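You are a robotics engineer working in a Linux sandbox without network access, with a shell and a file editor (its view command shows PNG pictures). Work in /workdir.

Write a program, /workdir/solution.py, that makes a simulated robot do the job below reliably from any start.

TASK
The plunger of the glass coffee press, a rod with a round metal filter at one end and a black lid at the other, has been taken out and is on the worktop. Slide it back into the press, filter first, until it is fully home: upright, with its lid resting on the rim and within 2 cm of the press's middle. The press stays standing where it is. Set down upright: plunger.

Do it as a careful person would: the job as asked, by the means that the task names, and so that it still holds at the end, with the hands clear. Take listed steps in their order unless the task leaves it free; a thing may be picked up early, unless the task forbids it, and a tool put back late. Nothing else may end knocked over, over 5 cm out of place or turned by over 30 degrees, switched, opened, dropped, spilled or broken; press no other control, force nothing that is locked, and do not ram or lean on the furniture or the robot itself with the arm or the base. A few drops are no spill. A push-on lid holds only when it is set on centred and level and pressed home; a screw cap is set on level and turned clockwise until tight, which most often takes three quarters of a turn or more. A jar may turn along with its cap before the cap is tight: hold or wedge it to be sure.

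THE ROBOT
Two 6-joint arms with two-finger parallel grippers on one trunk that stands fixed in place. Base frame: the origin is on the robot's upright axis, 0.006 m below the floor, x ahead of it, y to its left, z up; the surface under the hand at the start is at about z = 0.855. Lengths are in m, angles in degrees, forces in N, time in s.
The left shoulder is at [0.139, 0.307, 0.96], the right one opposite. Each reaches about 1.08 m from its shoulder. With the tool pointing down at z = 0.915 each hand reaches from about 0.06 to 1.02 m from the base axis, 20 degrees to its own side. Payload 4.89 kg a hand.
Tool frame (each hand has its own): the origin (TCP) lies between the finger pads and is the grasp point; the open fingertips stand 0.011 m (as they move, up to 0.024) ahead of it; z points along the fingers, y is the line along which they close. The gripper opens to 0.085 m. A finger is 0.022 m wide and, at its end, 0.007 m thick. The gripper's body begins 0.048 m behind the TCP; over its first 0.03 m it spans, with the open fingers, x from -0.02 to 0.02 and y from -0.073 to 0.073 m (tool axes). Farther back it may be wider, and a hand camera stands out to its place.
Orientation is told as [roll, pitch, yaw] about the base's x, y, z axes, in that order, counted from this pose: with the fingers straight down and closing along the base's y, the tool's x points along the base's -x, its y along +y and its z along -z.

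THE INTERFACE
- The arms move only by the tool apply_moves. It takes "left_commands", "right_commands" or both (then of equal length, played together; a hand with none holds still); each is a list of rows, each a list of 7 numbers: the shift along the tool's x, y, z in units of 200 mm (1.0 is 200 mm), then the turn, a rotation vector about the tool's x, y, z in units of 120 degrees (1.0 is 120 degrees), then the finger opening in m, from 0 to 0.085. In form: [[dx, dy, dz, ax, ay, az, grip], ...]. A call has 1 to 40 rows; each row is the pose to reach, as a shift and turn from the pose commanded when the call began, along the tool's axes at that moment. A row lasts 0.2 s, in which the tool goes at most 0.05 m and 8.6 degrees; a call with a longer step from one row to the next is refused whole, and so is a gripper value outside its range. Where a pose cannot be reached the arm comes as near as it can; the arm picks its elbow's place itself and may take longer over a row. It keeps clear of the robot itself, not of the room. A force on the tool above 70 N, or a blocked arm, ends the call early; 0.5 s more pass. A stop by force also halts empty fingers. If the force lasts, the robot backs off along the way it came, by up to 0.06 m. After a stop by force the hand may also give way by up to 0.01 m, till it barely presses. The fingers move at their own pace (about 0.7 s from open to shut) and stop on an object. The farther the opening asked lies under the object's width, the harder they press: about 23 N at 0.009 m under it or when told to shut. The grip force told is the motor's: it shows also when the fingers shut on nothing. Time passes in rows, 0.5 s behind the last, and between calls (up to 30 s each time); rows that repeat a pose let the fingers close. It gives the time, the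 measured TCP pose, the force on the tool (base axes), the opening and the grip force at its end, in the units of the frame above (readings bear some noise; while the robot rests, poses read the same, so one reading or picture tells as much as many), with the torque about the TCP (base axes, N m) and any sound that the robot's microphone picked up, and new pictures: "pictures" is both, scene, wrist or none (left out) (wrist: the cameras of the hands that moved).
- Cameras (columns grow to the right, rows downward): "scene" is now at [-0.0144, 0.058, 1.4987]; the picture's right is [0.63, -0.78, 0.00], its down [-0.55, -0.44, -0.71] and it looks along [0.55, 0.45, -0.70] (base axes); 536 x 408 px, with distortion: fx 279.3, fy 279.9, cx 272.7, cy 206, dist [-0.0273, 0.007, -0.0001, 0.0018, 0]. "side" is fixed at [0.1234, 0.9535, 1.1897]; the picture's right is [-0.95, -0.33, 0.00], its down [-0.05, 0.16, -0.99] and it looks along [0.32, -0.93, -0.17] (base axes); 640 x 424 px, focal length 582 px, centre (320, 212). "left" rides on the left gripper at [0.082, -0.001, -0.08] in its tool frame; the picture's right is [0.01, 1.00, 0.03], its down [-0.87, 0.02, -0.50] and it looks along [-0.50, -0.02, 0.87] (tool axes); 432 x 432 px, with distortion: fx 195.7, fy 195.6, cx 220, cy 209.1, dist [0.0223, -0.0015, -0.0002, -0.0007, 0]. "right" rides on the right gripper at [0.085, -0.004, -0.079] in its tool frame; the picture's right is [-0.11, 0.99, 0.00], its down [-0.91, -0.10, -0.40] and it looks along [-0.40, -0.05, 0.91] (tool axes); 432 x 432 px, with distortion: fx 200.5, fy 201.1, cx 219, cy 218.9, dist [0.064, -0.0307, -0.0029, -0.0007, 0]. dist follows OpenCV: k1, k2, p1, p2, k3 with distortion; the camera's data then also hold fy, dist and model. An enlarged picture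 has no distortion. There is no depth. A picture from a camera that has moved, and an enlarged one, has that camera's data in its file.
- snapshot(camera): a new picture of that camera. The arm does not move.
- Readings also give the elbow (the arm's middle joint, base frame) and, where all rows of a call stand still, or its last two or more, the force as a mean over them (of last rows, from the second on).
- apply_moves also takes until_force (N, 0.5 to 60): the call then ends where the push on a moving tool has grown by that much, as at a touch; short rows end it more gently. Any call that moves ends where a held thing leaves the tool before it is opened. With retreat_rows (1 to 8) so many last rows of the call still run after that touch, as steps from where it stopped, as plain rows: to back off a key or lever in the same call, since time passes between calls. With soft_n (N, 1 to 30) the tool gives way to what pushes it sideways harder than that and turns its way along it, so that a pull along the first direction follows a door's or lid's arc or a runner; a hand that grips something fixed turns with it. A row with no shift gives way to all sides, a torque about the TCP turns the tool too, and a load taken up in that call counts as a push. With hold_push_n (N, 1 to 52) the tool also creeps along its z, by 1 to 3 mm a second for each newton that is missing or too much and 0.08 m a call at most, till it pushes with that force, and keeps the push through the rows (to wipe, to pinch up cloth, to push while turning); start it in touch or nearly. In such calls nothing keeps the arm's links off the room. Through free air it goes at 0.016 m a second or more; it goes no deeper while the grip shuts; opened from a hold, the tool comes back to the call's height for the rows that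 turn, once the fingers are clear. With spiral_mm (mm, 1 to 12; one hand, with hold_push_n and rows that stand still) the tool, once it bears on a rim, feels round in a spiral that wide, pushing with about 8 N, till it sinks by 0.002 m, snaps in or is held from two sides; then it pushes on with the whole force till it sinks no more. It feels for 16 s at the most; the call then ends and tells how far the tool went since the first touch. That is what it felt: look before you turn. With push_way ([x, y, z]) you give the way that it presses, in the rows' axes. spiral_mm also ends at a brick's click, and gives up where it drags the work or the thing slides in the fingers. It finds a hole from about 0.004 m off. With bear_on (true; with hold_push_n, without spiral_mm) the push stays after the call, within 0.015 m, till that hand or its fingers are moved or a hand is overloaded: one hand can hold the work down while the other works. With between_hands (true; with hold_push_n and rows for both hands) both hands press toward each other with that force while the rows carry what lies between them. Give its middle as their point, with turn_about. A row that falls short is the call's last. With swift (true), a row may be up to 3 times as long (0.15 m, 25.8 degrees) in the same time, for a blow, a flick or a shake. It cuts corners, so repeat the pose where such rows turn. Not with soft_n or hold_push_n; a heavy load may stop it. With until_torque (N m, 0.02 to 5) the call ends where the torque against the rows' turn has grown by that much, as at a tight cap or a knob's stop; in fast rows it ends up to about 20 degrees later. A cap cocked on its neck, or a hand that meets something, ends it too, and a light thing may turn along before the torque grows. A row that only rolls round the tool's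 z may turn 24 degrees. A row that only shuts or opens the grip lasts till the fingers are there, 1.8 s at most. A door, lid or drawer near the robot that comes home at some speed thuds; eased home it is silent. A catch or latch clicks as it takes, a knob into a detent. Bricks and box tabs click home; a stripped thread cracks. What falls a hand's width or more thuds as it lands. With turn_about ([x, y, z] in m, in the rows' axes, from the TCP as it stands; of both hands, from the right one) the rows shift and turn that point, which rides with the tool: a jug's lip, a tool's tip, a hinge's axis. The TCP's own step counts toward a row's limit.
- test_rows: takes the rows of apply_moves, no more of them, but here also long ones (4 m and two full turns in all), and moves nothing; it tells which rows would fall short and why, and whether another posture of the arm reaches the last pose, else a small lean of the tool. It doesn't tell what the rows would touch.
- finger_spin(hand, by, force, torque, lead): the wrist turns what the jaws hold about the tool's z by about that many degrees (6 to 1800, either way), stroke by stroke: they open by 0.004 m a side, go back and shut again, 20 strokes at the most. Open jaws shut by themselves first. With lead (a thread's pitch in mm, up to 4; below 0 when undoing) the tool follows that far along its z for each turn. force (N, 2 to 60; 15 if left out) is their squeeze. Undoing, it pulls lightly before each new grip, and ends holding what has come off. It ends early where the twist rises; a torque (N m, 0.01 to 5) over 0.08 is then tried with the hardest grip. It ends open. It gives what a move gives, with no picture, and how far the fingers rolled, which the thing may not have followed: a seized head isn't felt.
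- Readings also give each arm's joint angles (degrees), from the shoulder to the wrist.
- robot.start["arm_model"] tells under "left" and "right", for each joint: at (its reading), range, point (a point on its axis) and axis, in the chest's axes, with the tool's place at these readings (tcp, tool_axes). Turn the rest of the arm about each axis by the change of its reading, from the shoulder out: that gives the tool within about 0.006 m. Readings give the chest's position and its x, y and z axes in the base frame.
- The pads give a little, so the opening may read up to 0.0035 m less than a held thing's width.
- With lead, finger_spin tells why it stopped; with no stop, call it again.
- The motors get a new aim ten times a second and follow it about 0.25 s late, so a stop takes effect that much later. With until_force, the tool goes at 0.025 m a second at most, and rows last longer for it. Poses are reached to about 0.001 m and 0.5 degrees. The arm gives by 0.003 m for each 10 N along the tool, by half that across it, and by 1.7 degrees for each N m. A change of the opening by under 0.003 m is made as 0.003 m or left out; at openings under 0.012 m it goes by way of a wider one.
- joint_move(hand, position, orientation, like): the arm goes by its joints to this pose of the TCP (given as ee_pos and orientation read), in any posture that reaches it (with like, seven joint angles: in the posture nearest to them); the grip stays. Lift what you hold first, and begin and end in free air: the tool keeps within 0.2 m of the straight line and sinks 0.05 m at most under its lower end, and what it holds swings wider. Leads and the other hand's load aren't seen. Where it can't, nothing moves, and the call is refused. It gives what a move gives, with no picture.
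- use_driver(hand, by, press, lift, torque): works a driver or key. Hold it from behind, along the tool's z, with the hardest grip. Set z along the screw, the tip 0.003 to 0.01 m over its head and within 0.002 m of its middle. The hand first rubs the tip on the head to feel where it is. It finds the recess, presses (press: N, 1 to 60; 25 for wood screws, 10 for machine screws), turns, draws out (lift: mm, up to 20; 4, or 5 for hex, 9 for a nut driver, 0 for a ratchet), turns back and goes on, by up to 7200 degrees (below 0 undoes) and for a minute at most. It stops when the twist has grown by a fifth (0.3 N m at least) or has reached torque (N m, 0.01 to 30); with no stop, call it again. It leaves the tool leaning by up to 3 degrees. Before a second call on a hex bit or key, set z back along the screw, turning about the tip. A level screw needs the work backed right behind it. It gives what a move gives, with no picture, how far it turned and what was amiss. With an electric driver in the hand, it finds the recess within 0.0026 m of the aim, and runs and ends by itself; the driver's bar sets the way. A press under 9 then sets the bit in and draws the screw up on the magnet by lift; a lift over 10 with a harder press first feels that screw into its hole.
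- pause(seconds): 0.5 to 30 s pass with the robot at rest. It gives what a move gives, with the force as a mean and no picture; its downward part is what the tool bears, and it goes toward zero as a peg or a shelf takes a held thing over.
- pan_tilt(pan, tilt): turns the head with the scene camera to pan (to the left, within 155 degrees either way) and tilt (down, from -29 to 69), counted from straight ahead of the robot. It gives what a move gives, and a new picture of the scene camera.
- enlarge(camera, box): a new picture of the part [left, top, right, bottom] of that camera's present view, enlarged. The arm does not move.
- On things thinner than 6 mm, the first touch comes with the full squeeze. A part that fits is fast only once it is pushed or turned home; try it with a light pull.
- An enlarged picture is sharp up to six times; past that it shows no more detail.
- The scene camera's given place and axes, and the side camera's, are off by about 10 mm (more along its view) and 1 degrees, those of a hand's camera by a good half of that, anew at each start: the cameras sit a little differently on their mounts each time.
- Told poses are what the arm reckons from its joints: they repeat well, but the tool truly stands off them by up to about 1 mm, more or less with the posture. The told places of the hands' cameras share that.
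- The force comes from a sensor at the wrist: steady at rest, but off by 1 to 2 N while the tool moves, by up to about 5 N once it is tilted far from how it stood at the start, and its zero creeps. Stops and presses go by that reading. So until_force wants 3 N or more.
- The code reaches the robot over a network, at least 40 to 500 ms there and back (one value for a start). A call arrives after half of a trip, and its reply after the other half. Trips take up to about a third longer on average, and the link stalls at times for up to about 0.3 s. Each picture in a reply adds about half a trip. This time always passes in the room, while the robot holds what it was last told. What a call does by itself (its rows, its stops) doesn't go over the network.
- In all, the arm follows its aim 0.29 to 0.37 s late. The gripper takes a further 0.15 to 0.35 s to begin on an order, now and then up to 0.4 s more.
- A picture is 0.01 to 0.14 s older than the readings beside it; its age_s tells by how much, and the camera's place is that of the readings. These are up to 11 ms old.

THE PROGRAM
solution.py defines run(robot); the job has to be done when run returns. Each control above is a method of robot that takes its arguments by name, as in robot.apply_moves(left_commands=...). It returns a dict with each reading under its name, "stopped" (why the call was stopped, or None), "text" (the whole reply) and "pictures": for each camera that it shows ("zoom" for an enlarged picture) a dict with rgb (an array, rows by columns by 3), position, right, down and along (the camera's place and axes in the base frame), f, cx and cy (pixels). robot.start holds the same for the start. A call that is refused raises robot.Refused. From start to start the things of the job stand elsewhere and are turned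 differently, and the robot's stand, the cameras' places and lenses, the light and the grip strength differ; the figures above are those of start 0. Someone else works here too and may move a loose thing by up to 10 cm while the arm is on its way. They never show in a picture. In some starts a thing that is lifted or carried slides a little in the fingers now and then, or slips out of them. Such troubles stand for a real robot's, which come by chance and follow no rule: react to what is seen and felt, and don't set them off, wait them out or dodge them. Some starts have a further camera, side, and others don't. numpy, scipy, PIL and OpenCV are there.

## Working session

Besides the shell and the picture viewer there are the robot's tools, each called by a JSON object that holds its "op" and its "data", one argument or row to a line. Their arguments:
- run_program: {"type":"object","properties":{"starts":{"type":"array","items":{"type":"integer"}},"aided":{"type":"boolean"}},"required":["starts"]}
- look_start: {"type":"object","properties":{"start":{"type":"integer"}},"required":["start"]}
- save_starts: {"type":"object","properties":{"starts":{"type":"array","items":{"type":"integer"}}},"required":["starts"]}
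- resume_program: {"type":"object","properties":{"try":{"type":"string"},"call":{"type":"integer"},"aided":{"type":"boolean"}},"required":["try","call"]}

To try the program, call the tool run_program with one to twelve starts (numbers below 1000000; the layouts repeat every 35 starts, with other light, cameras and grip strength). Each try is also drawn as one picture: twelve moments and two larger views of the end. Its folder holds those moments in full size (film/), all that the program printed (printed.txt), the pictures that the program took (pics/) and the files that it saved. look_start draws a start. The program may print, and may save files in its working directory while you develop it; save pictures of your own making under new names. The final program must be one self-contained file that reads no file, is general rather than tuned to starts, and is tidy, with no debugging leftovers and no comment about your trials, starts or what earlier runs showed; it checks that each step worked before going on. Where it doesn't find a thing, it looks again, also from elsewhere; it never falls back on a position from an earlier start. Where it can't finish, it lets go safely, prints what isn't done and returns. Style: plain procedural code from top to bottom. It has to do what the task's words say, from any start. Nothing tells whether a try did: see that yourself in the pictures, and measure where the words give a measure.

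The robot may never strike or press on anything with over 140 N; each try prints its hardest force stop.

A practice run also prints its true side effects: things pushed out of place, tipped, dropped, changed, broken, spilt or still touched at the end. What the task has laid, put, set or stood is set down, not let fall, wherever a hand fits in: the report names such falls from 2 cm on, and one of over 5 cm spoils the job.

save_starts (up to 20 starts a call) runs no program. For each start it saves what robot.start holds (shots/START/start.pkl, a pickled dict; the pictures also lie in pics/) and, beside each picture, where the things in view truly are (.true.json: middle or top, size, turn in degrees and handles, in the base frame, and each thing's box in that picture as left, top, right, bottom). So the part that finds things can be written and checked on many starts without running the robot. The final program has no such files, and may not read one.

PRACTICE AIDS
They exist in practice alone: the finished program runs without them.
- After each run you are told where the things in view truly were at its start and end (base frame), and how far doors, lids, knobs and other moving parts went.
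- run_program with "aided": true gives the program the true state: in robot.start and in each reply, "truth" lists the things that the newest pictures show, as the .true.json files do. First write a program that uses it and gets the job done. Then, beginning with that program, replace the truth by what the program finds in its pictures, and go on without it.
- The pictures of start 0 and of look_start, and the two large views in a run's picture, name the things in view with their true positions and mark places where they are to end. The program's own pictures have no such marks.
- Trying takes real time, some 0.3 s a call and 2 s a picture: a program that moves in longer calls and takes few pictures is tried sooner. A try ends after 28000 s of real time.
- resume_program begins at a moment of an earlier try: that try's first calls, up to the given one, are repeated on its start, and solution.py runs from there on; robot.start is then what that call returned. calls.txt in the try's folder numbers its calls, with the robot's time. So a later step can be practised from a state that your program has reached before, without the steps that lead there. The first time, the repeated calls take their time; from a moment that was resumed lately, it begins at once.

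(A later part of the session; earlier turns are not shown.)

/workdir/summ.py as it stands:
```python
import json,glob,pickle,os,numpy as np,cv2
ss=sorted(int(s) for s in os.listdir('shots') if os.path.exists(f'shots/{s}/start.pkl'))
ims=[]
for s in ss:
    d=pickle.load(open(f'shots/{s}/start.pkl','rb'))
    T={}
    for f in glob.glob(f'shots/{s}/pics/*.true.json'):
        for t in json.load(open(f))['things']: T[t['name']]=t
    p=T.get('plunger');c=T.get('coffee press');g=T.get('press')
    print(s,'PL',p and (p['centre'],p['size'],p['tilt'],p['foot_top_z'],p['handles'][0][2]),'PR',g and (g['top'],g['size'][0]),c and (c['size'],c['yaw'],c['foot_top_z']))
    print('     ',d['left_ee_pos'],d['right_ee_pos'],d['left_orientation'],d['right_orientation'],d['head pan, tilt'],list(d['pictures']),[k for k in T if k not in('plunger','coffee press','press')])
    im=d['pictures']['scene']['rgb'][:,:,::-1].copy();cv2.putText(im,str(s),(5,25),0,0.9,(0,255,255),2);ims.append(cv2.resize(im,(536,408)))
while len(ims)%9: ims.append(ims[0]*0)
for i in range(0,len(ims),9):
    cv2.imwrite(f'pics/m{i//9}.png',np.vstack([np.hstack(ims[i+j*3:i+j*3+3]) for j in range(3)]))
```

View /workdir/pics/m0.png

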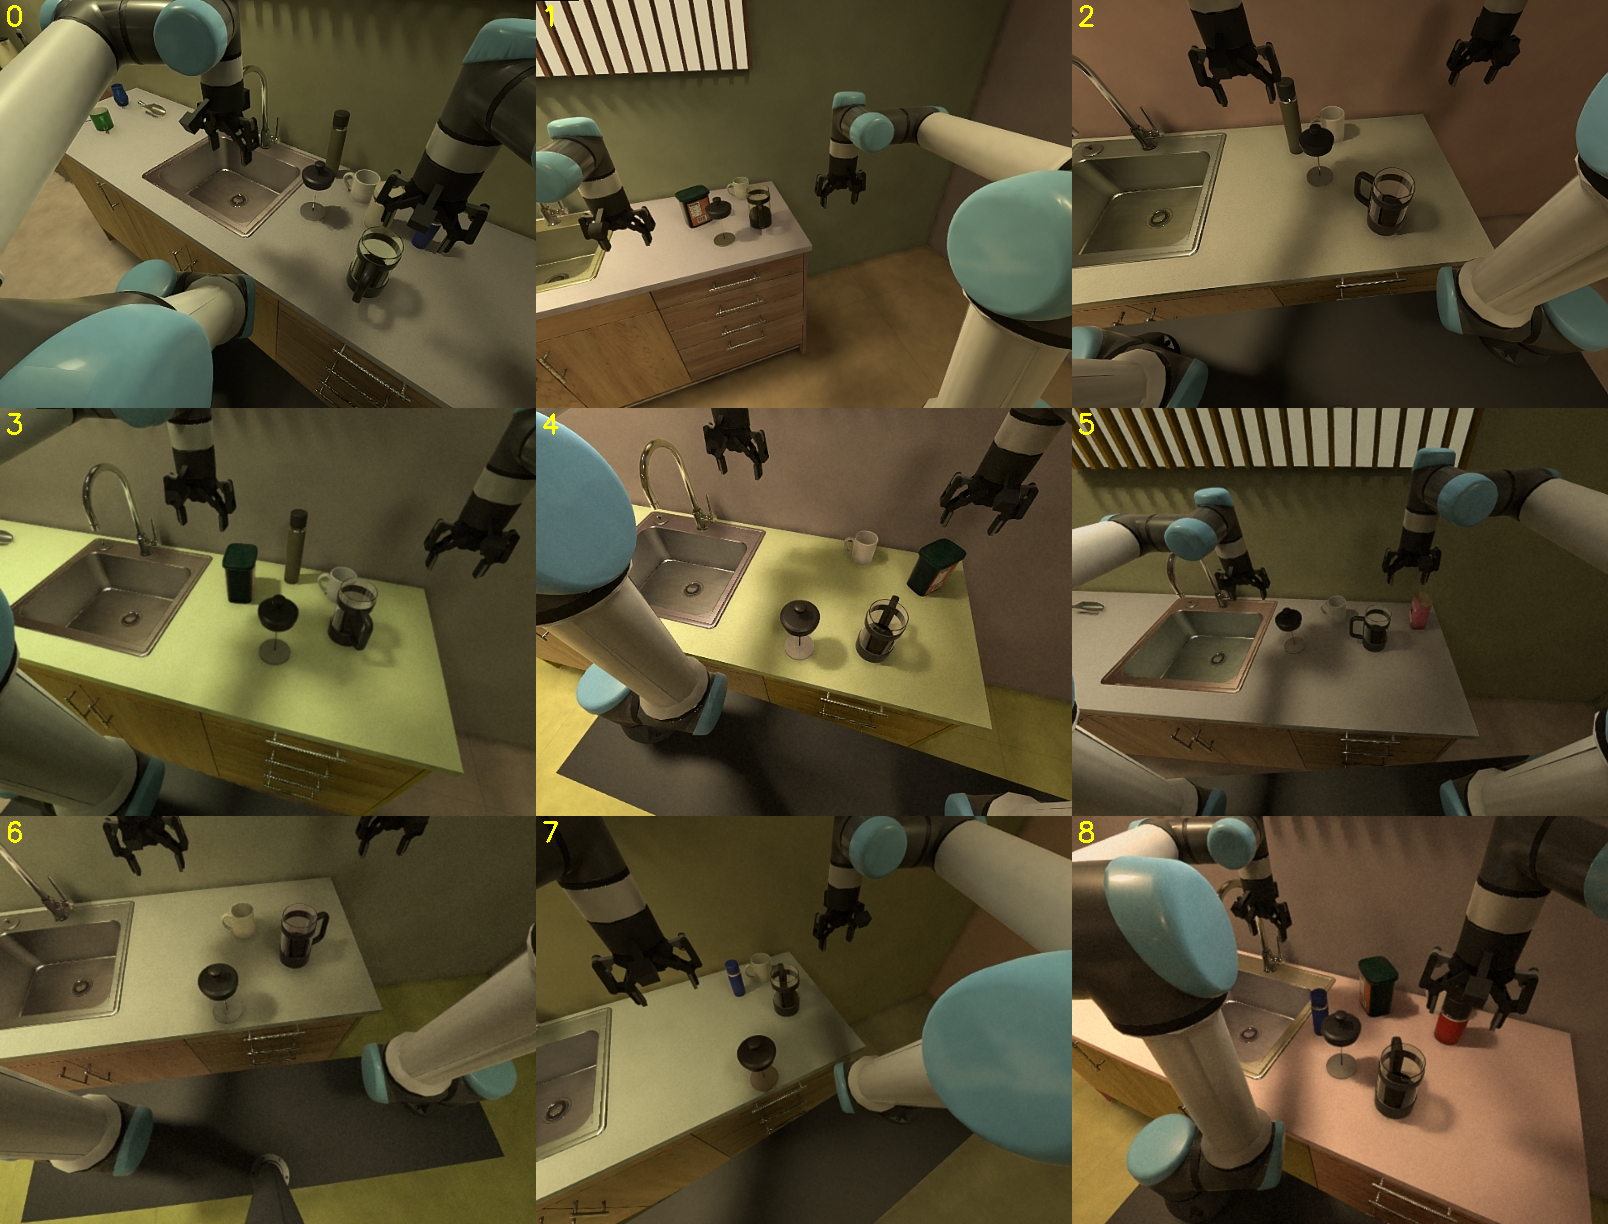

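View /workdir/pics/m3.png

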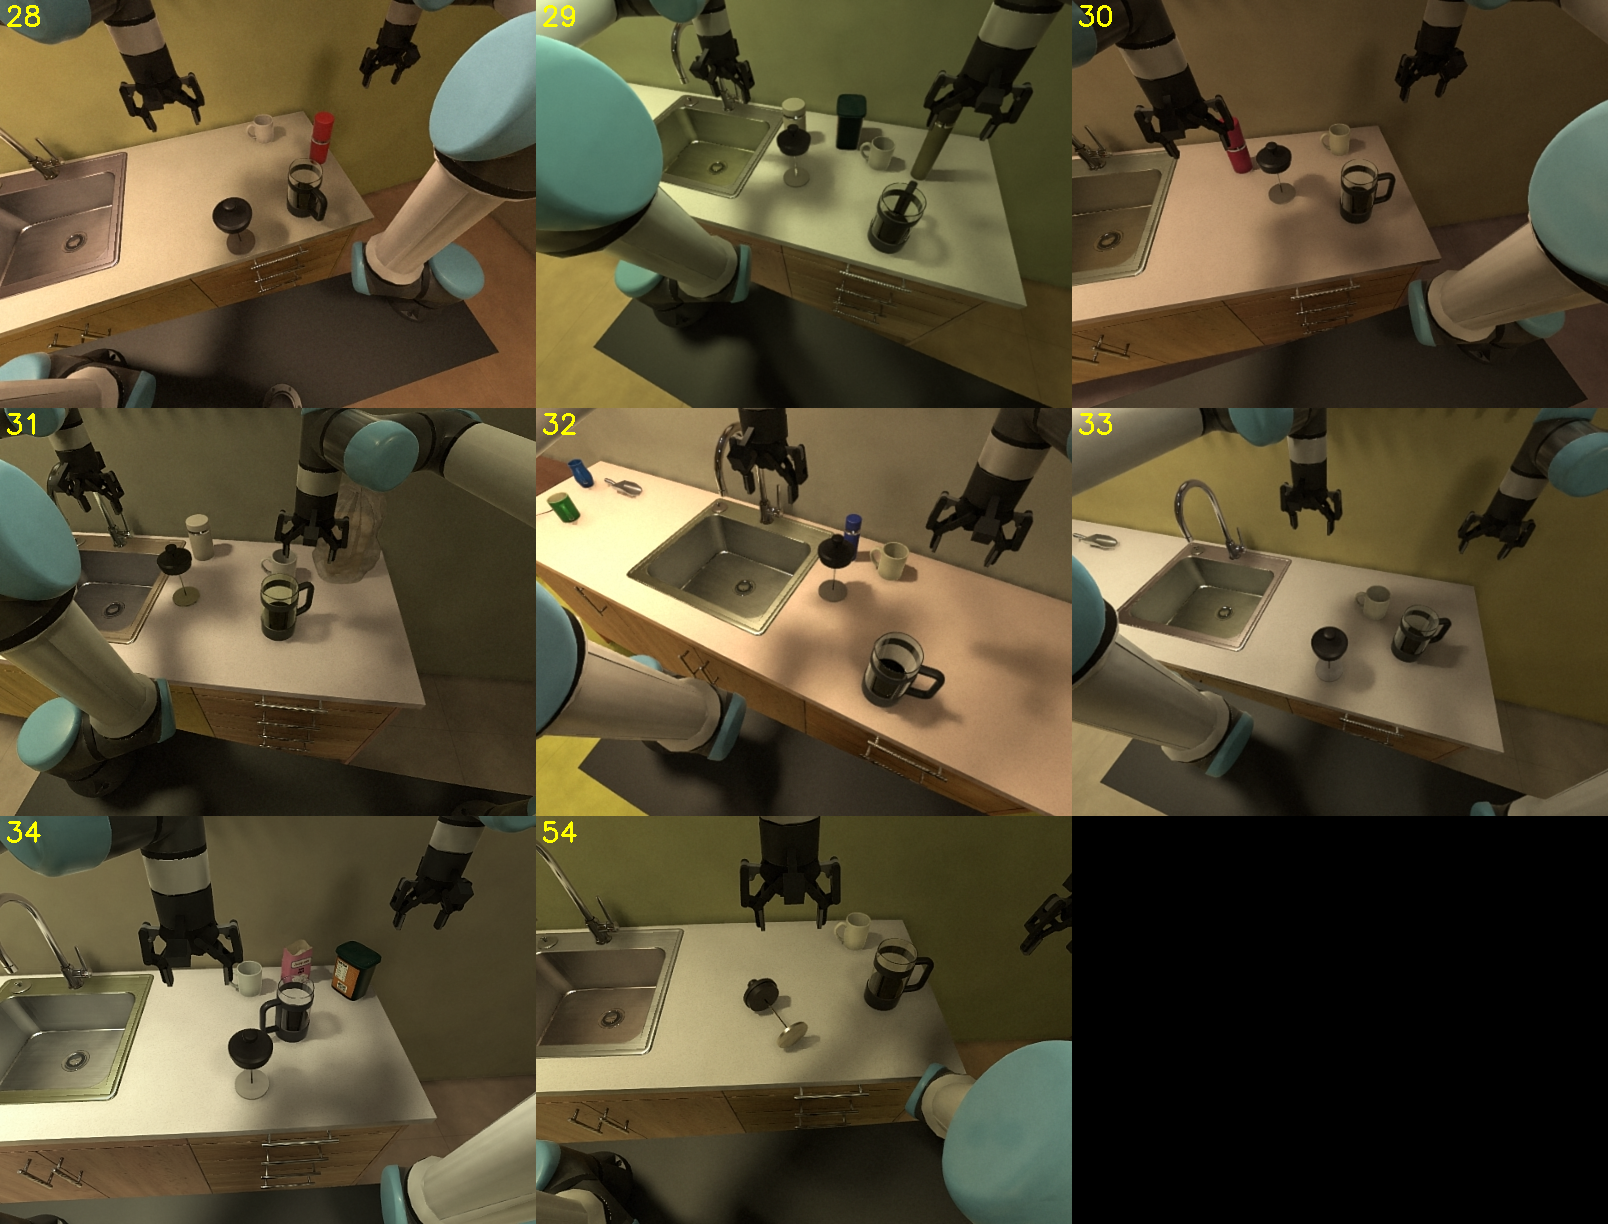

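View /workdir/shots/54/pics/000_side.png

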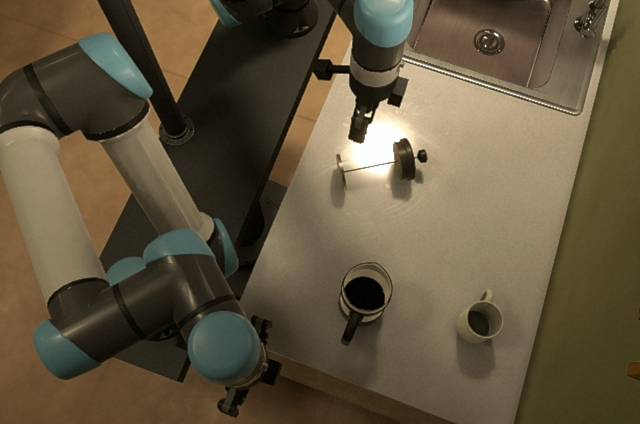

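{"op": "save_starts", "data": {
  "starts": [89,124,159,35,36,37,38,39,40,41,1042,2043,3044,40045,50046,60047,700048,800049,900050,123456]
}}

```text
start 89: the simulator could not run this start; take another
start 124: the simulator could not run this start; take another
start 159: the simulator could not run this start; take another
shots/35: start.pkl, pics/000_scene.true.json, pics/000_right.true.json, pics/000_left.true.json, pics/000_side.true.json
shots/36: start.pkl, pics/000_scene.true.json, pics/000_right.true.json, pics/000_left.true.json
shots/37: start.pkl, pics/000_scene.true.json, pics/000_right.true.json, pics/000_left.true.json
shots/38: start.pkl, pics/000_scene.true.json, pics/000_right.true.json, pics/000_left.true.json
shots/39: start.pkl, pics/000_scene.true.json, pics/000_right.true.json, pics/000_left.true.json
shots/40: start.pkl, pics/000_scene.true.json, pics/000_right.true.json, pics/000_left.true.json
shots/41: start.pkl, pics/000_scene.true.json, pics/000_right.true.json, pics/000_left.true.json
shots/1042: start.pkl, pics/000_scene.true.json, pics/000_right.true.json, pics/000_left.true.json
shots/2043: start.pkl, pics/000_scene.true.json, pics/000_right.true.json, pics/000_left.true.json
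shots/3044: start.pkl, pics/000_scene.true.json, pics/000_right.true.json, pics/000_left.true.json
shots/40045: start.pkl, pics/000_scene.true.json, pics/000_right.true.json, pics/000_left.true.json
shots/50046: start.pkl, pics/000_scene.true.json, pics/000_right.true.json, pics/000_left.true.json
shots/60047: start.pkl, pics/000_scene.true.json, pics/000_right.true.json, pics/000_left.true.json
shots/700048: start.pkl, pics/000_scene.true.json, pics/000_right.true.json, pics/000_left.true.json
shots/800049: start.pkl, pics/000_scene.true.json, pics/000_right.true.json, pics/000_left.true.json, pics/000_side.true.json
shots/900050: start.pkl, pics/000_scene.true.json, pics/000_right.true.json, pics/000_left.true.json
shots/123456: start.pkl, pics/000_scene.true.json, pics/000_right.true.json, pics/000_left.true.json
```

```bash
cd /workdir; python summ.py | awk '/^[0-9]/{p=($1>34)} p' | cut -c1-220
```

```text
35 PL ([0.564, 0.35, 0.949], [0.091, 0.091, 0.189], 0, [0.855, 1.044], 1.036) PR ([0.393, 0.165, 0.866], 0.062) ([0.144, 0.09, 0.161], -169.0, [0.855, 1.016])
      [0.3669, 0.4722, 1.1088] [0.4745, 0.0086, 1.1106] [0.1, 0.0, 0.1] [0.0, 0.0, 0.0] [28.0, 38.2] ['scene', 'right', 'left', 'side'] ['flask cap', 'travel mug', 'top brewing unit drawer', 'tap spout', 'mug']
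36 PL ([0.838, 0.08, 0.966], [0.093, 0.093, 0.192], 0, [0.87, 1.062], 1.054) PR None None
      [0.575, 0.2466, 1.1754] [0.5033, -0.2466, 1.2139] [0.0, 0.0, -0.1] [0.0, 0.0, -0.1] [2.2, 26.1] ['scene', 'right', 'left'] []
37 PL ([0.517, -0.004, 0.981], [0.094, 0.094, 0.195], 0, [0.883, 1.078], 1.07) PR ([0.336, -0.17, 0.895], 0.064) ([0.149, 0.092, 0.167], 47.0, [0.883, 1.05])
      [0.4536, 0.1386, 1.2046] [0.6543, -0.4233, 1.1252] [0.0, 0.0, 0.0] [0.0, 0.0, -0.1] [-2.8, 45.1] ['scene', 'right', 'left'] ['flask cap', 'vacuum flask', 'mug']
38 PL ([0.472, 0.114, 0.975], [0.094, 0.094, 0.193], 0, [0.878, 1.072], 1.064) PR ([0.592, -0.059, 0.89], 0.063) ([0.147, 0.092, 0.165], -156.0, [0.878, 1.044])
      [0.504, 0.2452, 1.1515] [0.6116, -0.2346, 1.1301] [-0.1, -0.1, 0.1] [-0.2, 0.0, 0.3] [-2.8, 45.6] ['scene', 'right', 'left'] ['canister lid', 'cocoa canister', 'flask cap', 'mug', 'vacuum flask', 'top brewing unit 
39 PL ([0.314, 0.122, 0.944], [0.092, 0.092, 0.19], 0, [0.849, 1.039], 1.031) PR None ([0.145, 0.09, 0.162], -12.0, [0.849, 1.012])
      [0.5008, 0.3184, 1.1527] [0.5351, -0.1659, 1.1504] [0.0, 0.0, 0.0] [0.0, 0.0, 0.0] [19.4, 63.8] ['scene', 'right', 'left'] ['canister lid', 'cocoa canister', 'tap spout', 'mug', 'tap lever', 'top brewing unit drawe
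40 PL ([0.56, 0.141, 0.941], [0.09, 0.09, 0.187], 0, [0.848, 1.035], 1.027) PR ([0.557, -0.163, 0.859], 0.061) ([0.142, 0.089, 0.16], 84.0, [0.848, 1.007])
      [0.5343, 0.1698, 1.1473] [0.5208, -0.208, 1.1516] [0.0, 0.0, 0.0] [0.0, 0.1, -0.1] [-4.9, 41.8] ['scene', 'right', 'left'] ['bag of sugar', 'mug', 'tap spout', 'top brewing unit drawer']
41 PL ([0.323, 0.067, 0.941], [0.092, 0.092, 0.19], 0, [0.846, 1.036], 1.028) PR None ([0.145, 0.09, 0.163], -70.0, [0.846, 1.008])
      [0.5319, 0.178, 1.172] [0.4908, -0.2708, 1.1802] [0.0, -0.1, 0.0] [0.0, 0.0, -0.1] [-0.2, 46.7] ['scene', 'right', 'left'] ['mug']
54 PL ([0.432, 0.025, 0.928], [0.095, 0.095, 0.197], 87, [0.865, 0.991], 0.933) PR None ([0.15, 0.093, 0.168], -94.0, [0.883, 1.051])
      [0.3875, -0.0245, 1.2048] [0.3498, -0.4885, 1.1662] [0.0, 0.0, 0.1] [-0.1, 0.0, 0.0] [-4.7, 55.9] ['scene', 'right', 'left', 'side'] []
1042 PL ([0.522, 0.076, 0.945], [0.093, 0.093, 0.191], 0, [0.85, 1.041], 1.033) PR ([0.467, -0.148, 0.861], 0.062) ([0.146, 0.091, 0.163], 167.0, [0.85, 1.013])
      [0.5222, 0.204, 1.1088] [0.4896, -0.2721, 1.1916] [0.0, 0.0, 0.0] [0.0, 0.0, 0.0] [-13.9, 53.9] ['scene', 'right', 'left'] ['flask cap', 'vacuum flask', 'mug', 'top brewing unit drawer']
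2043 PL ([0.558, 0.163, 0.94], [0.091, 0.091, 0.189], 0, [0.846, 1.034], 1.026) PR None ([0.144, 0.089, 0.161], 52.0, [0.846, 1.007])
      [0.4766, 0.2953, 1.1049] [0.5411, -0.1474, 1.1526] [0.0, 0.0, 0.0] [0.0, -0.1, -0.1] [5.2, 52.8] ['scene', 'right', 'left'] ['bag of sugar', 'mug', 'flask cap', 'vacuum flask', 'tap spout', 'tap lever']
3044 PL ([0.383, -0.006, 0.971], [0.095, 0.095, 0.195], 0, [0.874, 1.069], 1.061) PR None ([0.149, 0.093, 0.167], 114.0, [0.874, 1.041])
      [0.5429, 0.1393, 1.144] [0.5347, -0.2971, 1.1175] [0.0, -0.1, 0.0] [0.0, 0.1, 0.0] [-11.4, 44.2] ['scene', 'right', 'left'] ['canister lid', 'cocoa canister', 'bag of sugar', 'mug', 'top brewing unit drawer']
40045 PL ([0.56, 0.141, 0.941], [0.09, 0.09, 0.187], 0, [0.848, 1.035], 1.027) PR ([0.557, -0.163, 0.859], 0.061) ([0.142, 0.089, 0.16], 84.0, [0.848, 1.007])
      [0.5098, 0.2328, 1.1321] [0.5883, -0.3027, 1.0951] [0.0, 0.0, 0.1] [0.0, 0.0, 0.1] [-3.6, 40.1] ['scene', 'right', 'left'] ['bag of sugar', 'tap spout', 'mug', 'top brewing unit drawer', 'tap lever']
50046 PL ([0.524, 0.381, 0.975], [0.095, 0.095, 0.195], 0, [0.877, 1.073], 1.065) PR ([0.46, 0.076, 0.889], 0.064) ([0.149, 0.093, 0.167], -54.0, [0.877, 1.044])
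      [0.3812, 0.4731, 1.1525] [0.4744, -0.0063, 1.128] [0.0, 0.0, 0.0] [0.0, 0.0, 0.0] [28.2, 37.9] ['scene', 'right', 'left'] ['mug', 'full carrier bag', 'top brewing unit drawer', 'flask cap', 'tap spout', 'travel mug
60047 PL ([0.616, 0.238, 0.985], [0.095, 0.095, 0.195], 0, [0.887, 1.082], 1.074) PR None ([0.149, 0.093, 0.167], -164.0, [0.887, 1.054])
      [0.5714, 0.3861, 1.162] [0.3739, -0.102, 1.2355] [0.0, -0.1, 0.0] [0.0, -0.1, 0.0] [7.2, 40.5] ['scene', 'right', 'left'] ['tap spout', 'tap lever', 'flask cap', 'vacuum flask', 'mug']
123456 PL ([0.361, 0.14, 0.934], [0.091, 0.091, 0.188], 0, [0.84, 1.027], 1.02) PR ([0.425, -0.108, 0.851], 0.061) ([0.143, 0.089, 0.16], -23.0, [0.84, 1.0])
      [0.5173, 0.2153, 1.166] [0.5173, -0.2165, 1.1679] [0.0, 0.0, 0.0] [0.0, 0.0, -0.1] [12.7, 53.7] ['scene', 'right', 'left'] ['bag of sugar', 'mug']
700048 PL ([0.558, 0.163, 0.94], [0.091, 0.091, 0.189], 0, [0.846, 1.034], 1.026) PR None ([0.144, 0.089, 0.161], 52.0, [0.846, 1.007])
      [0.4776, 0.2934, 1.1432] [0.5312, -0.1777, 1.179] [0.0, 0.0, 0.0] [0.0, 0.1, 0.0] [2.1, 54.2] ['scene', 'right', 'left'] ['bag of sugar', 'flask cap', 'mug', 'vacuum flask', 'tap spout']
800049 PL ([0.405, 0.095, 0.928], [0.095, 0.095, 0.197], 87, [0.872, 0.984], 0.933) PR None ([0.15, 0.093, 0.168], -94.0, [0.883, 1.051])
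      [0.3823, -0.0674, 1.1385] [0.4266, -0.5589, 1.1921] [0.0, 0.0, 0.0] [0.0, 0.0, 0.1] [-8.4, 50.3] ['scene', 'right', 'left', 'side'] ['top brewing unit drawer', 'mug']
900050 PL ([0.483, 0.171, 0.954], [0.093, 0.093, 0.192], 0, [0.858, 1.05], 1.041) PR ([0.442, -0.062, 0.869], 0.062) ([0.146, 0.091, 0.164], -118.0, [0.858, 1.022])
      [0.5874, 0.384, 1.1455] [0.5472, -0.1227, 1.1058] [0.0, 0.0, -0.1] [0.0, 0.0, 0.0] [-1.8, 37.6] ['scene', 'right', 'left'] ['mug', 'tap spout', 'tap lever', 'top brewing unit drawer']
```

```bash
cd /workdir; cat > solution.py <<'E'
import numpy as np, pickle
def proj(c,p):
    d=np.array(p)-c['position']; z=d@c['along']
    return c['cx']+c['f']*(d@c['right'])/z, c['cy']+c['f']*(d@c['down'])/z, c['f']/z
def run(robot):
    s=robot.start
    print(s['truth'])
    T={t['name']:t for t in (s['truth']['things'] if isinstance(s['truth'],dict) else s['truth'])}
    out=[]
    for cam in ('side','scene'):
        for n in ('plunger','coffee press'):
            u,v,k=proj(s['pictures'][cam],T[n]['centre']); h=k*0.115
            r=robot.enlarge(camera=cam,box=[int(u-h),int(v-h),int(u+h),int(v+h)])
            z=r['pictures']['zoom']; print(r.keys(), r['text'],{a:b for a,b in z.items() if a!='rgb'},z['rgb'].shape)
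            out.append(z)
    pickle.dump((T,out),open('z.pkl','wb'))
E
```

```text
(no output)
```

{"op": "run_program", "data": {
  "starts": [0,54],
  "aided": true
}}

```text
start 0: the program ran to its end; ended at 2 s after 4 calls; force stops 0; side effects: none; picture: runs/004_start0/film.png
truly, at the start (base frame, m): plunger middle [0.564, 0.35, 0.949], turned -106.0 degrees; press top [0.436, 0.113, 0.866], turned -175.0 degrees; coffee press middle [0.411, 0.111, 0.936], turned -175.0 degrees; flask cap middle [0.65, 0.044, 0.982], turned -14.0 degrees; flask cap middle [0.641, 0.171, 0.984], turned 177.0 degrees; vacuum flask middle [0.65, 0.044, 0.917], turned -14.0 degrees; travel mug middle [0.641, 0.171, 0.919], turned 177.0 degrees; top brewing unit drawer middle [0.515, 0.016, 0.74], slid to 0.0 (shut 0.0, open 0.443); tap spout middle [0.692, 0.705, 1.109], turned to 0.0 degrees (shut 0.0, open 60.0); flask cap middle [0.771, 0.404, 1.074], turned -28.0 degrees
truly, at the end (base frame, m): plunger middle [0.564, 0.35, 0.949], turned -106.0 degrees; press top [0.436, 0.113, 0.866], turned -175.0 degrees; coffee press middle [0.411, 0.111, 0.936], turned -175.0 degrees; flask cap middle [0.65, 0.044, 0.982], turned -14.0 degrees; flask cap middle [0.641, 0.171, 0.984], turned 177.0 degrees; vacuum flask middle [0.65, 0.044, 0.917], turned -14.0 degrees; travel mug middle [0.641, 0.171, 0.919], turned 177.0 degrees; top brewing unit drawer middle [0.515, 0.016, 0.74], slid to 0.0 (shut 0.0, open 0.443); tap spout middle [0.692, 0.705, 1.109], turned to 0.0 degrees (shut 0.0, open 60.0); flask cap middle [0.771, 0.404, 1.074], turned -28.0 degrees
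truly, parts that move: top brewing unit drawer slides from 0 (shut) to 443 (open) mm: 0 at the start, 0 to 0 on the way, 0 at the end; tap spout turns from 0 (shut) to 60 (open) degrees: 0 at the start, 0 to 0 on the way, 0 at the end
, 'size': [0.074, 0.074, 0.023], 'yaw': 177.0, 'tilt': 0, 'foot_top_z': [0.973, 0.996]}, {'name': 'vacuum flask', 'centre': [0.65, 0.044, 0.917], 'size': [0.046, 0.046, 0.124], 'yaw': -14.0, 'tilt': 0, 'foot_top_z': [0.855, 0.979]}, {'name': 'travel mug', 'centre': [0.641, 0.171, 0.919], 'size': [0.075, 0.075, 0.129], 'yaw': 177.0, 'tilt': 0, 'foot_top_z': [0.855, 0.984]}, {'name': 'top brewing unit drawer', 'centre': [0.515, 0.016, 0.74], 'handles': [[0.287, 0.005, 0.757]], 'moves': 'slides', 'axis': [-1.0, -0.05, 0.0], 'now': 0.0, 'shut_open': [0.0, 0.443]}, {'name': 'tap spout', 'centre': [0.692, 0.705, 1.109], 'handles': [[0.588, 0.7, 1.075]], 'moves': 'turns', 'axis': [0.0, 0.0, 1.0], 'pivot': [0.765, 0.709, 0.941], 'now': 0.0, 'shut_open': [0.0, 60.0]}, {'name': 'flask cap', 'centre': [0.771, 0.404, 1.074], 'size': [0.049, 0.049, 0.037], 'yaw': -28.0, 'tilt': 0, 'foot_top_z': [1.056, 1.093]}]
dict_keys(['stopped', 'text', '2.36 times; it has an f, cx and cy of its own', 'truth', 'pictures']) 2.36 times; it has an f, cx and cy of its own {'position': array([0.1234, 0.9535, 1.1897]), 'right': array([-0.9452, -0.3264,  0.    ]), 'down': array([-0.0543,  0.1571, -0.9861]), 'along': array([ 0.3218, -0.9321, -0.1662]), 'f': 1372.0, 'cx': 725.2, 'cy': -4.7, 'age_s': 0.103} (424, 640, 3)
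dict_keys(['stopped', 'text', '2.90 times; it has an f, cx and cy of its own', 'truth', 'pictures']) 2.90 times; it has an f, cx and cy of its own {'position': array([0.1234, 0.9535, 1.1897]), 'right': array([-0.9452, -0.3264,  0.    ]), 'down': array([-0.0543,  0.1571, -0.9861]), 'along': array([ 0.3218, -0.9321, -0.1662]), 'f': 1691.5, 'cx': 315.6, 'cy': 26.1, 'age_s': 0.099} (424, 640, 3)
dict_keys(['stopped', 'text', '5.31 times; it has an f, cx and cy of its own', 'truth', 'pictures']) 5.31 times; it has an f, cx and cy of its own {'position': array([-0.0144,  0.058 ,  1.4987]), 'right': array([ 0.6301, -0.7765,  0.    ]), 'down': array([-0.5471, -0.444 , -0.7096]), 'along': array([ 0.551 ,  0.4471, -0.7046]), 'f': 1481.7, 'cx': 24.5, 'cy': 307.6, 'age_s': 0.031} (408, 536, 3)
dict_keys(['stopped', 'text', '4.09 times; it has an f, cx and cy of its own', 'truth', 'pictures']) 4.09 times; it has an f, cx and cy of its own {'position': array([-0.0144,  0.058 ,  1.4987]), 'right': array([ 0.6301, -0.7765,  0.    ]), 'down': array([-0.5471, -0.444 , -0.7096]), 'along': array([ 0.551 ,  0.4471, -0.7046]), 'f': 1143.7, 'cx': -128.4, 'cy': -45.2, 'age_s': 0.033} (408, 536, 3)

start 54: the program ran to its end; ended at 2 s after 4 calls; force stops 0; side effects: none; picture: runs/004_start54/film.png
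truly, at the start (base frame, m): plunger middle [0.432, 0.025, 0.928], turned 135.0 degrees; coffee press middle [0.483, -0.302, 0.967], turned -94.0 degrees
truly, at the end (base frame, m): plunger middle [0.432, 0.025, 0.928], turned 135.0 degrees; coffee press middle [0.483, -0.302, 0.967], turned -94.0 degrees
[{'name': 'plunger', 'centre': [0.432, 0.025, 0.928], 'size': [0.095, 0.095, 0.197], 'yaw': 135.0, 'tilt': 87, 'foot_top_z': [0.865, 0.991], 'handles': [[0.51, 0.071, 0.933]]}, {'name': 'coffee press', 'centre': [0.483, -0.302, 0.967], 'size': [0.15, 0.093, 0.168], 'yaw': -94.0, 'tilt': 0, 'foot_top_z': [0.883, 1.051], 'handles': [[0.479, -0.37, 0.976]]}]
dict_keys(['stopped', 'text', '4.08 times; it has an f, cx and cy of its own', 'truth', 'pictures']) 4.08 times; it has an f, cx and cy of its own {'position': array([ 0.4801, -0.5195,  2.1134]), 'right': array([0.9388, 0.3446, 0.    ]), 'down': array([ 0.3247, -0.8847, -0.3344]), 'along': array([-0.1152,  0.314 , -0.9424]), 'f': 2374.7, 'cx': 61.1, 'cy': 399.5, 'age_s': 0.094} (424, 640, 3)
dict_keys(['stopped', 'text', '3.62 times; it has an f, cx and cy of its own', 'truth', 'pictures']) 3.62 times; it has an f, cx and cy of its own {'position': array([ 0.4801, -0.5195,  2.1134]), 'right': array([0.9388, 0.3446, 0.    ]), 'down': array([ 0.3247, -0.8847, -0.3344]), 'along': array([-0.1152,  0.314 , -0.9424]), 'f': 2110.8, 'cx': 178.7, 'cy': -137.7, 'age_s': 0.115} (424, 640, 3)
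dict_keys(['stopped', 'text', '4.36 times; it has an f, cx and cy of its own', 'truth', 'pictures']) 4.36 times; it has an f, cx and cy of its own {'position': array([-0.0066, -0.0065,  1.482 ]), 'right': array([-0.0812, -0.9967,  0.    ]), 'down': array([-0.8254,  0.0672, -0.5605]), 'along': array([ 0.5587, -0.0455, -0.8281]), 'f': 1237.7, 'cx': 390.5, 'cy': 294.7, 'age_s': 0.092} (408, 536, 3)
dict_keys(['stopped', 'text', '4.36 times; it has an f, cx and cy of its own', 'truth', 'pictures']) 4.36 times; it has an f, cx and cy of its own {'position': array([-0.0066, -0.0065,  1.482 ]), 'right': array([-0.0812, -0.9967,  0.    ]), 'down': array([-0.8254,  0.0672, -0.5605]), 'along': array([ 0.5587, -0.0455, -0.8281]), 'f': 1236.5, 'cx': -178.4, 'cy': 444.0, 'age_s': 0.093} (408, 536, 3)
```

```bash
cd /workdir; ls runs/004_start0 runs/004_start0/pics; python -c "
import pickle,cv2,numpy as np
for s in (0,54):
    T,o=pickle.load(open(f'runs/004_start{s}/z.pkl','rb'))
    g=lambda z:(255*(z['rgb'][:,:,::-1]/255.)**0.6).astype('uint8')
    a=np.hstack([g(o[0]),g(o[1])]);b=np.hstack([g(o[2]),g(o[3])]);b=np.pad(b,((0,0),(0,a.shape[1]-b.shape[1]),(0,0)))
    cv2.imwrite(f'pics/z{s}.png',np.vstack([a,b]))
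"
```

```text
runs/004_start0:
calls.txt
film
film.png
pics
printed.txt
solution.py
z.pkl

runs/004_start0/pics:
000_left.json
000_left.png
000_right.json
000_right.png
000_scene.json
000_scene.png
000_side.json
000_side.png
001_zoom.json
001_zoom.png
002_zoom.json
002_zoom.png
003_zoom.json
003_zoom.png
004_zoom.json
004_zoom.png
```

View /workdir/pics/z0.png

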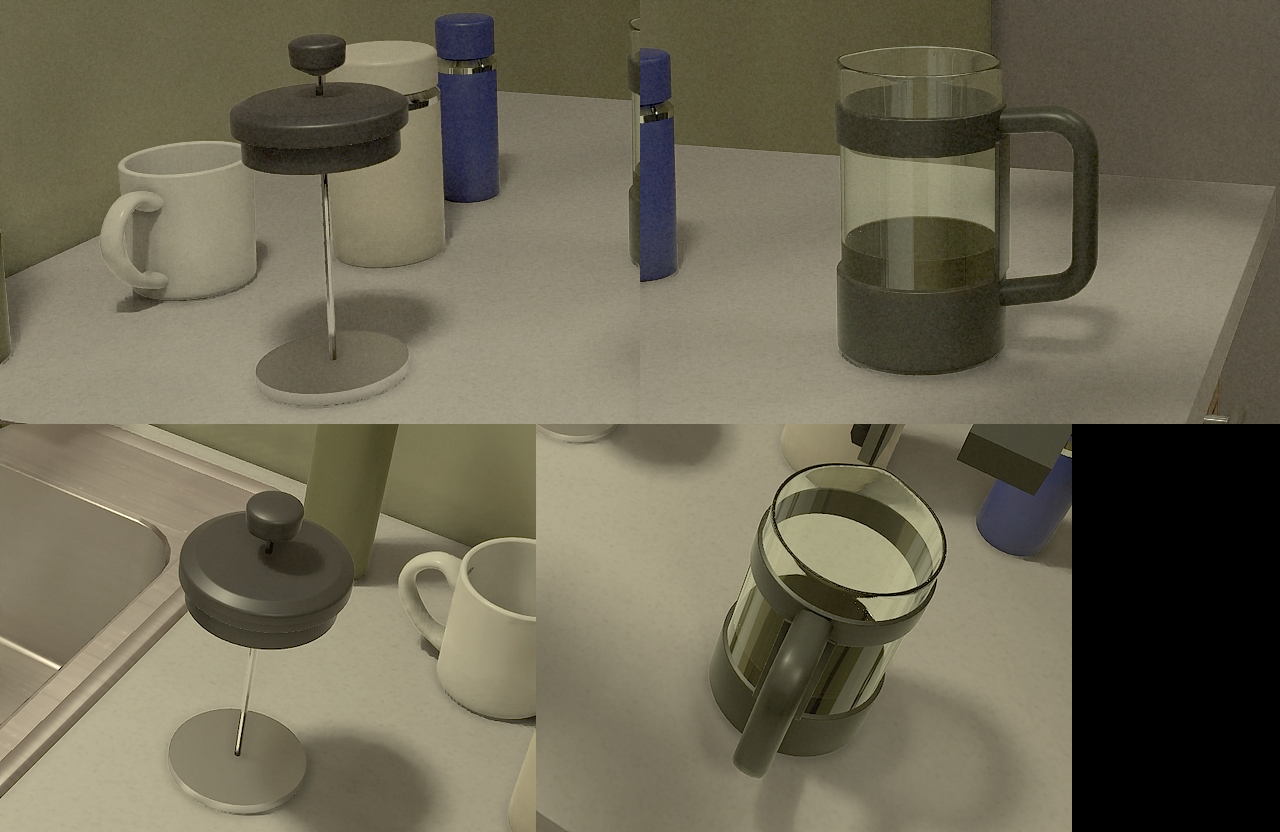

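View /workdir/pics/z54.png

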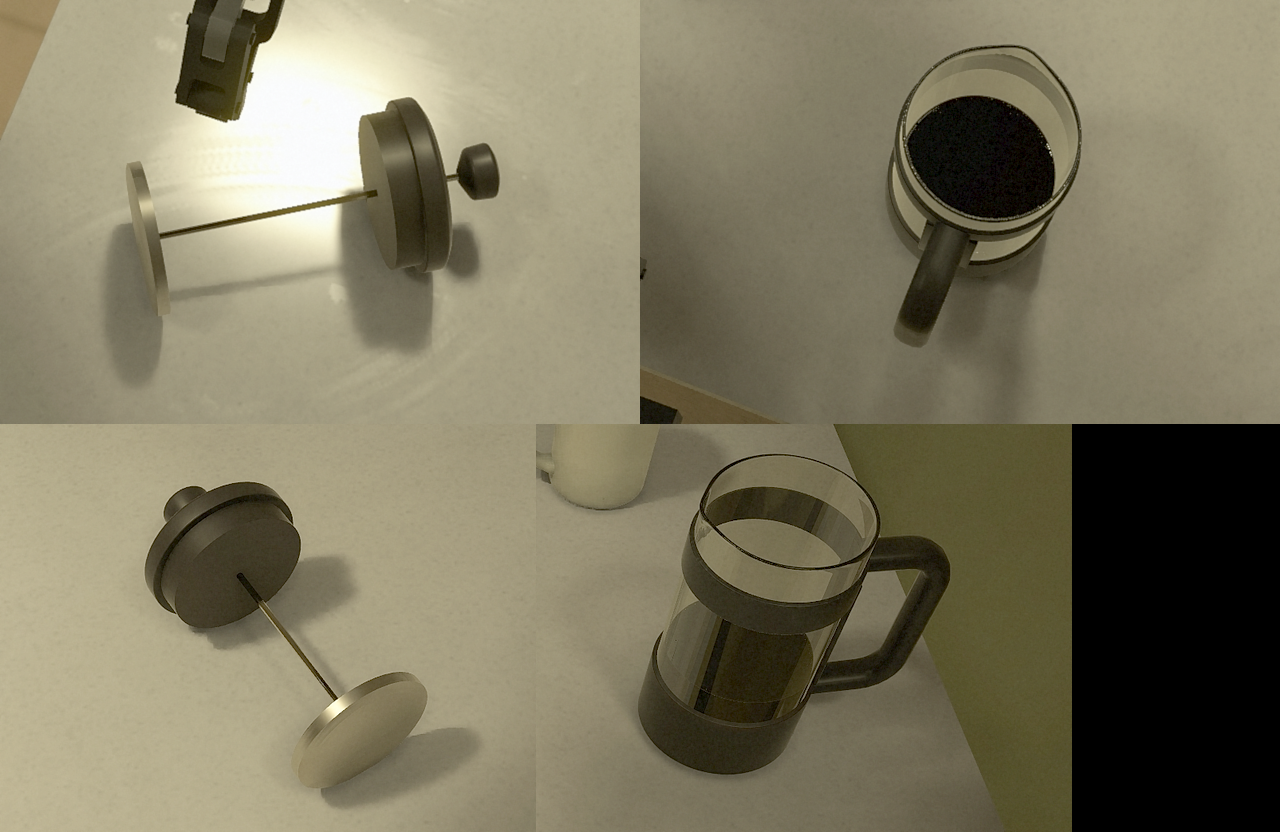

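```bash
cd /workdir; cat > solution.py <<'E'
import numpy as np, pickle
from scipy.spatial.transform import Rotation as Rot
DOWN=np.diag([-1.,1,-1]); UP=np.array([0,0,1.])
S={}; T={}; LOG=[]
def note(r):
    S.update({k:v for k,v in r.items() if k!='pictures'})
    for t in r.get('truth',[]): T[t['name']]=t
    return r
def pose(h):
    return np.array(S[h+'_ee_pos']),Rot.from_euler('xyz',S[h+'_orientation'],degrees=True).as_matrix()@DOWN
def move(robot,h,p,R,g,step=0.035,**kw):
    p0,R0=pose(h)
    d=R0.T@(p-p0); w=Rot.from_matrix(R0.T@R).as_rotvec(degrees=True)
    n=int(max(np.linalg.norm(d)/step,np.linalg.norm(w)/8))+1
    rows=[[*(d*t/0.2),*(w*t/120),g] for t in np.arange(1,n+1)/n]
    r=note(robot.apply_moves(**{h+'_commands':rows},**kw))
    print(h,'t',S['time'],'err',np.round((pose(h)[0]-p)*1000,1),'F',S[h+'_wrist_force'],S[h+'_ft_torque'],'w',S[h+'_grip_width'],S[h+'_grasp_force'],r['stopped'],[ (k,v) for k,v in r.items() if 'sound' in k or 'heard' in k])
    return r
def axes(az,tilt):
    return Rot.from_euler('yz',[-tilt,az],degrees=True).as_matrix()@DOWN
MOUNT={}
def cam_now(robot,cam):
    c=robot.start['pictures'][cam]
    C=c['position'];A=np.column_stack([c['right'],c['down'],c['along']])
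    if cam in MOUNT:
        p,R=pose(cam);C=p+R@MOUNT[cam][0];A=R@MOUNT[cam][1]
    return c,C,A
def zoom(robot,cam,P,rad,tag):
    c,C,A=cam_now(robot,cam); d=A.T@(P-C)
    u=c['cx']+c['f']*d[0]/d[2];v=c['cy']+c['f']*d[1]/d[2];h=c['f']*rad*np.linalg.norm(d)/d[2]**2
    H,W=c['rgb'].shape[:2]
    try: r=note(robot.enlarge(camera=cam,box=[int(max(0,u-h)),int(max(0,v-h)),int(min(W,u+h)),int(min(H,v+h))]))
    except robot.Refused as e:
        print('refused',cam,tag,e);return
    LOG.append(dict(cam=cam,tag=tag,pic=r['pictures']['zoom'],T=dict(T),S=dict(S)))
def press():
    c=T['coffee press'];y=np.radians(c['yaw'])
    p=np.array(c['centre'])-(c['size'][0]-c['size'][1])/2*np.array([np.cos(y),np.sin(y),0])*0.94
    if 'press' in T and np.linalg.norm(np.array(T['press']['top'][:2])-p[:2])<0.004: p=np.array(T['press']['top'])
    p[2]=c['foot_top_z'][1];return p
def run(robot):
    try: go(robot)
    finally: pickle.dump(LOG,open('log.pkl','wb'))
def go(robot):
    note(robot.start)
    for h in('left','right'):
        c=robot.start['pictures'][h];p,R=pose(h)
        MOUNT[h]=(R.T@(c['position']-p),R.T@np.column_stack([c['right'],c['down'],c['along']]))
    k=np.array(T['plunger']['handles'][0]); rim=press()
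    B={'left':np.array([0.06,0.42,0.96]),'right':np.array([0.06,-0.42,0.96])}
    h=min(B,key=lambda h:max(np.linalg.norm(k-B[h]),np.linalg.norm(rim-B[h]))); o='left' if h=='right' else 'right'
    m=(k+rim)/2
    d=m-B[o];azo=np.degrees(np.arctan2(d[1],d[0]));sg=1 if o=='left' else -1
    po=np.array([max(m[0]-0.1,0.42),m[1]+sg*0.36,k[2]+0.2]);d=m-po
    move(robot,o,po,axes(np.degrees(np.arctan2(d[1],d[0])),25),0.085)
    d=m-B[h];az=np.degrees(np.arctan2(d[1],d[0]))
    R=axes(az,25 if np.linalg.norm(d)<0.75 else 42)
    move(robot,h,k-R[:,2]*0.1,R,0.085)
    for cam in('scene',o,h):
        zoom(robot,cam,np.array(T['plunger']['centre']),0.12,'plunger')
        zoom(robot,cam,press()-UP*0.08,0.12,'press')
    k=np.array(T['plunger']['handles'][0]);L=k[2]-T['plunger']['foot_top_z'][0]
    move(robot,h,k-R[:,2]*0.06,R,0.06)
    move(robot,h,k-R[:,2]*0.012,R,0.06)
    move(robot,h,k-R[:,2]*0.012,R,0.0)
    off=-R[:,2]*0.012
    move(robot,h,k+off+UP*0.19,R,0.0,pictures='scene'); print(T['plunger'])
    rim=press()
    move(robot,h,rim+off+UP*(L+0.02),R,0.0)
    for cam in('scene',o,h):
        zoom(robot,cam,rim+UP*0.11,0.13,'held')
        zoom(robot,cam,rim-UP*0.06,0.12,'press2')
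    print(T['plunger'],press())
    e=press()-np.array(T['plunger']['centre']);e[2]=0
    move(robot,h,pose(h)[0]+e,R,0.0)
    p=pose(h)[0]
    for dz in(0.04,0.10,0.15,0.2):
        r=move(robot,h,p-UP*dz,R,0.0,step=0.005,until_force=6)
        if r['stopped']: print(r['text']);break
    zoom(robot,'scene',rim-UP*0.06,0.13,'in');print(T['plunger'])
    move(robot,h,pose(h)[0],R,0.06)
    move(robot,h,pose(h)[0]-R[:,2]*0.1,R,0.06)
    for cam in('scene',o,h):
        zoom(robot,cam,rim-UP*0.06,0.13,'end')
    print(T['plunger'],press())
E
```

```text
(no output)
```

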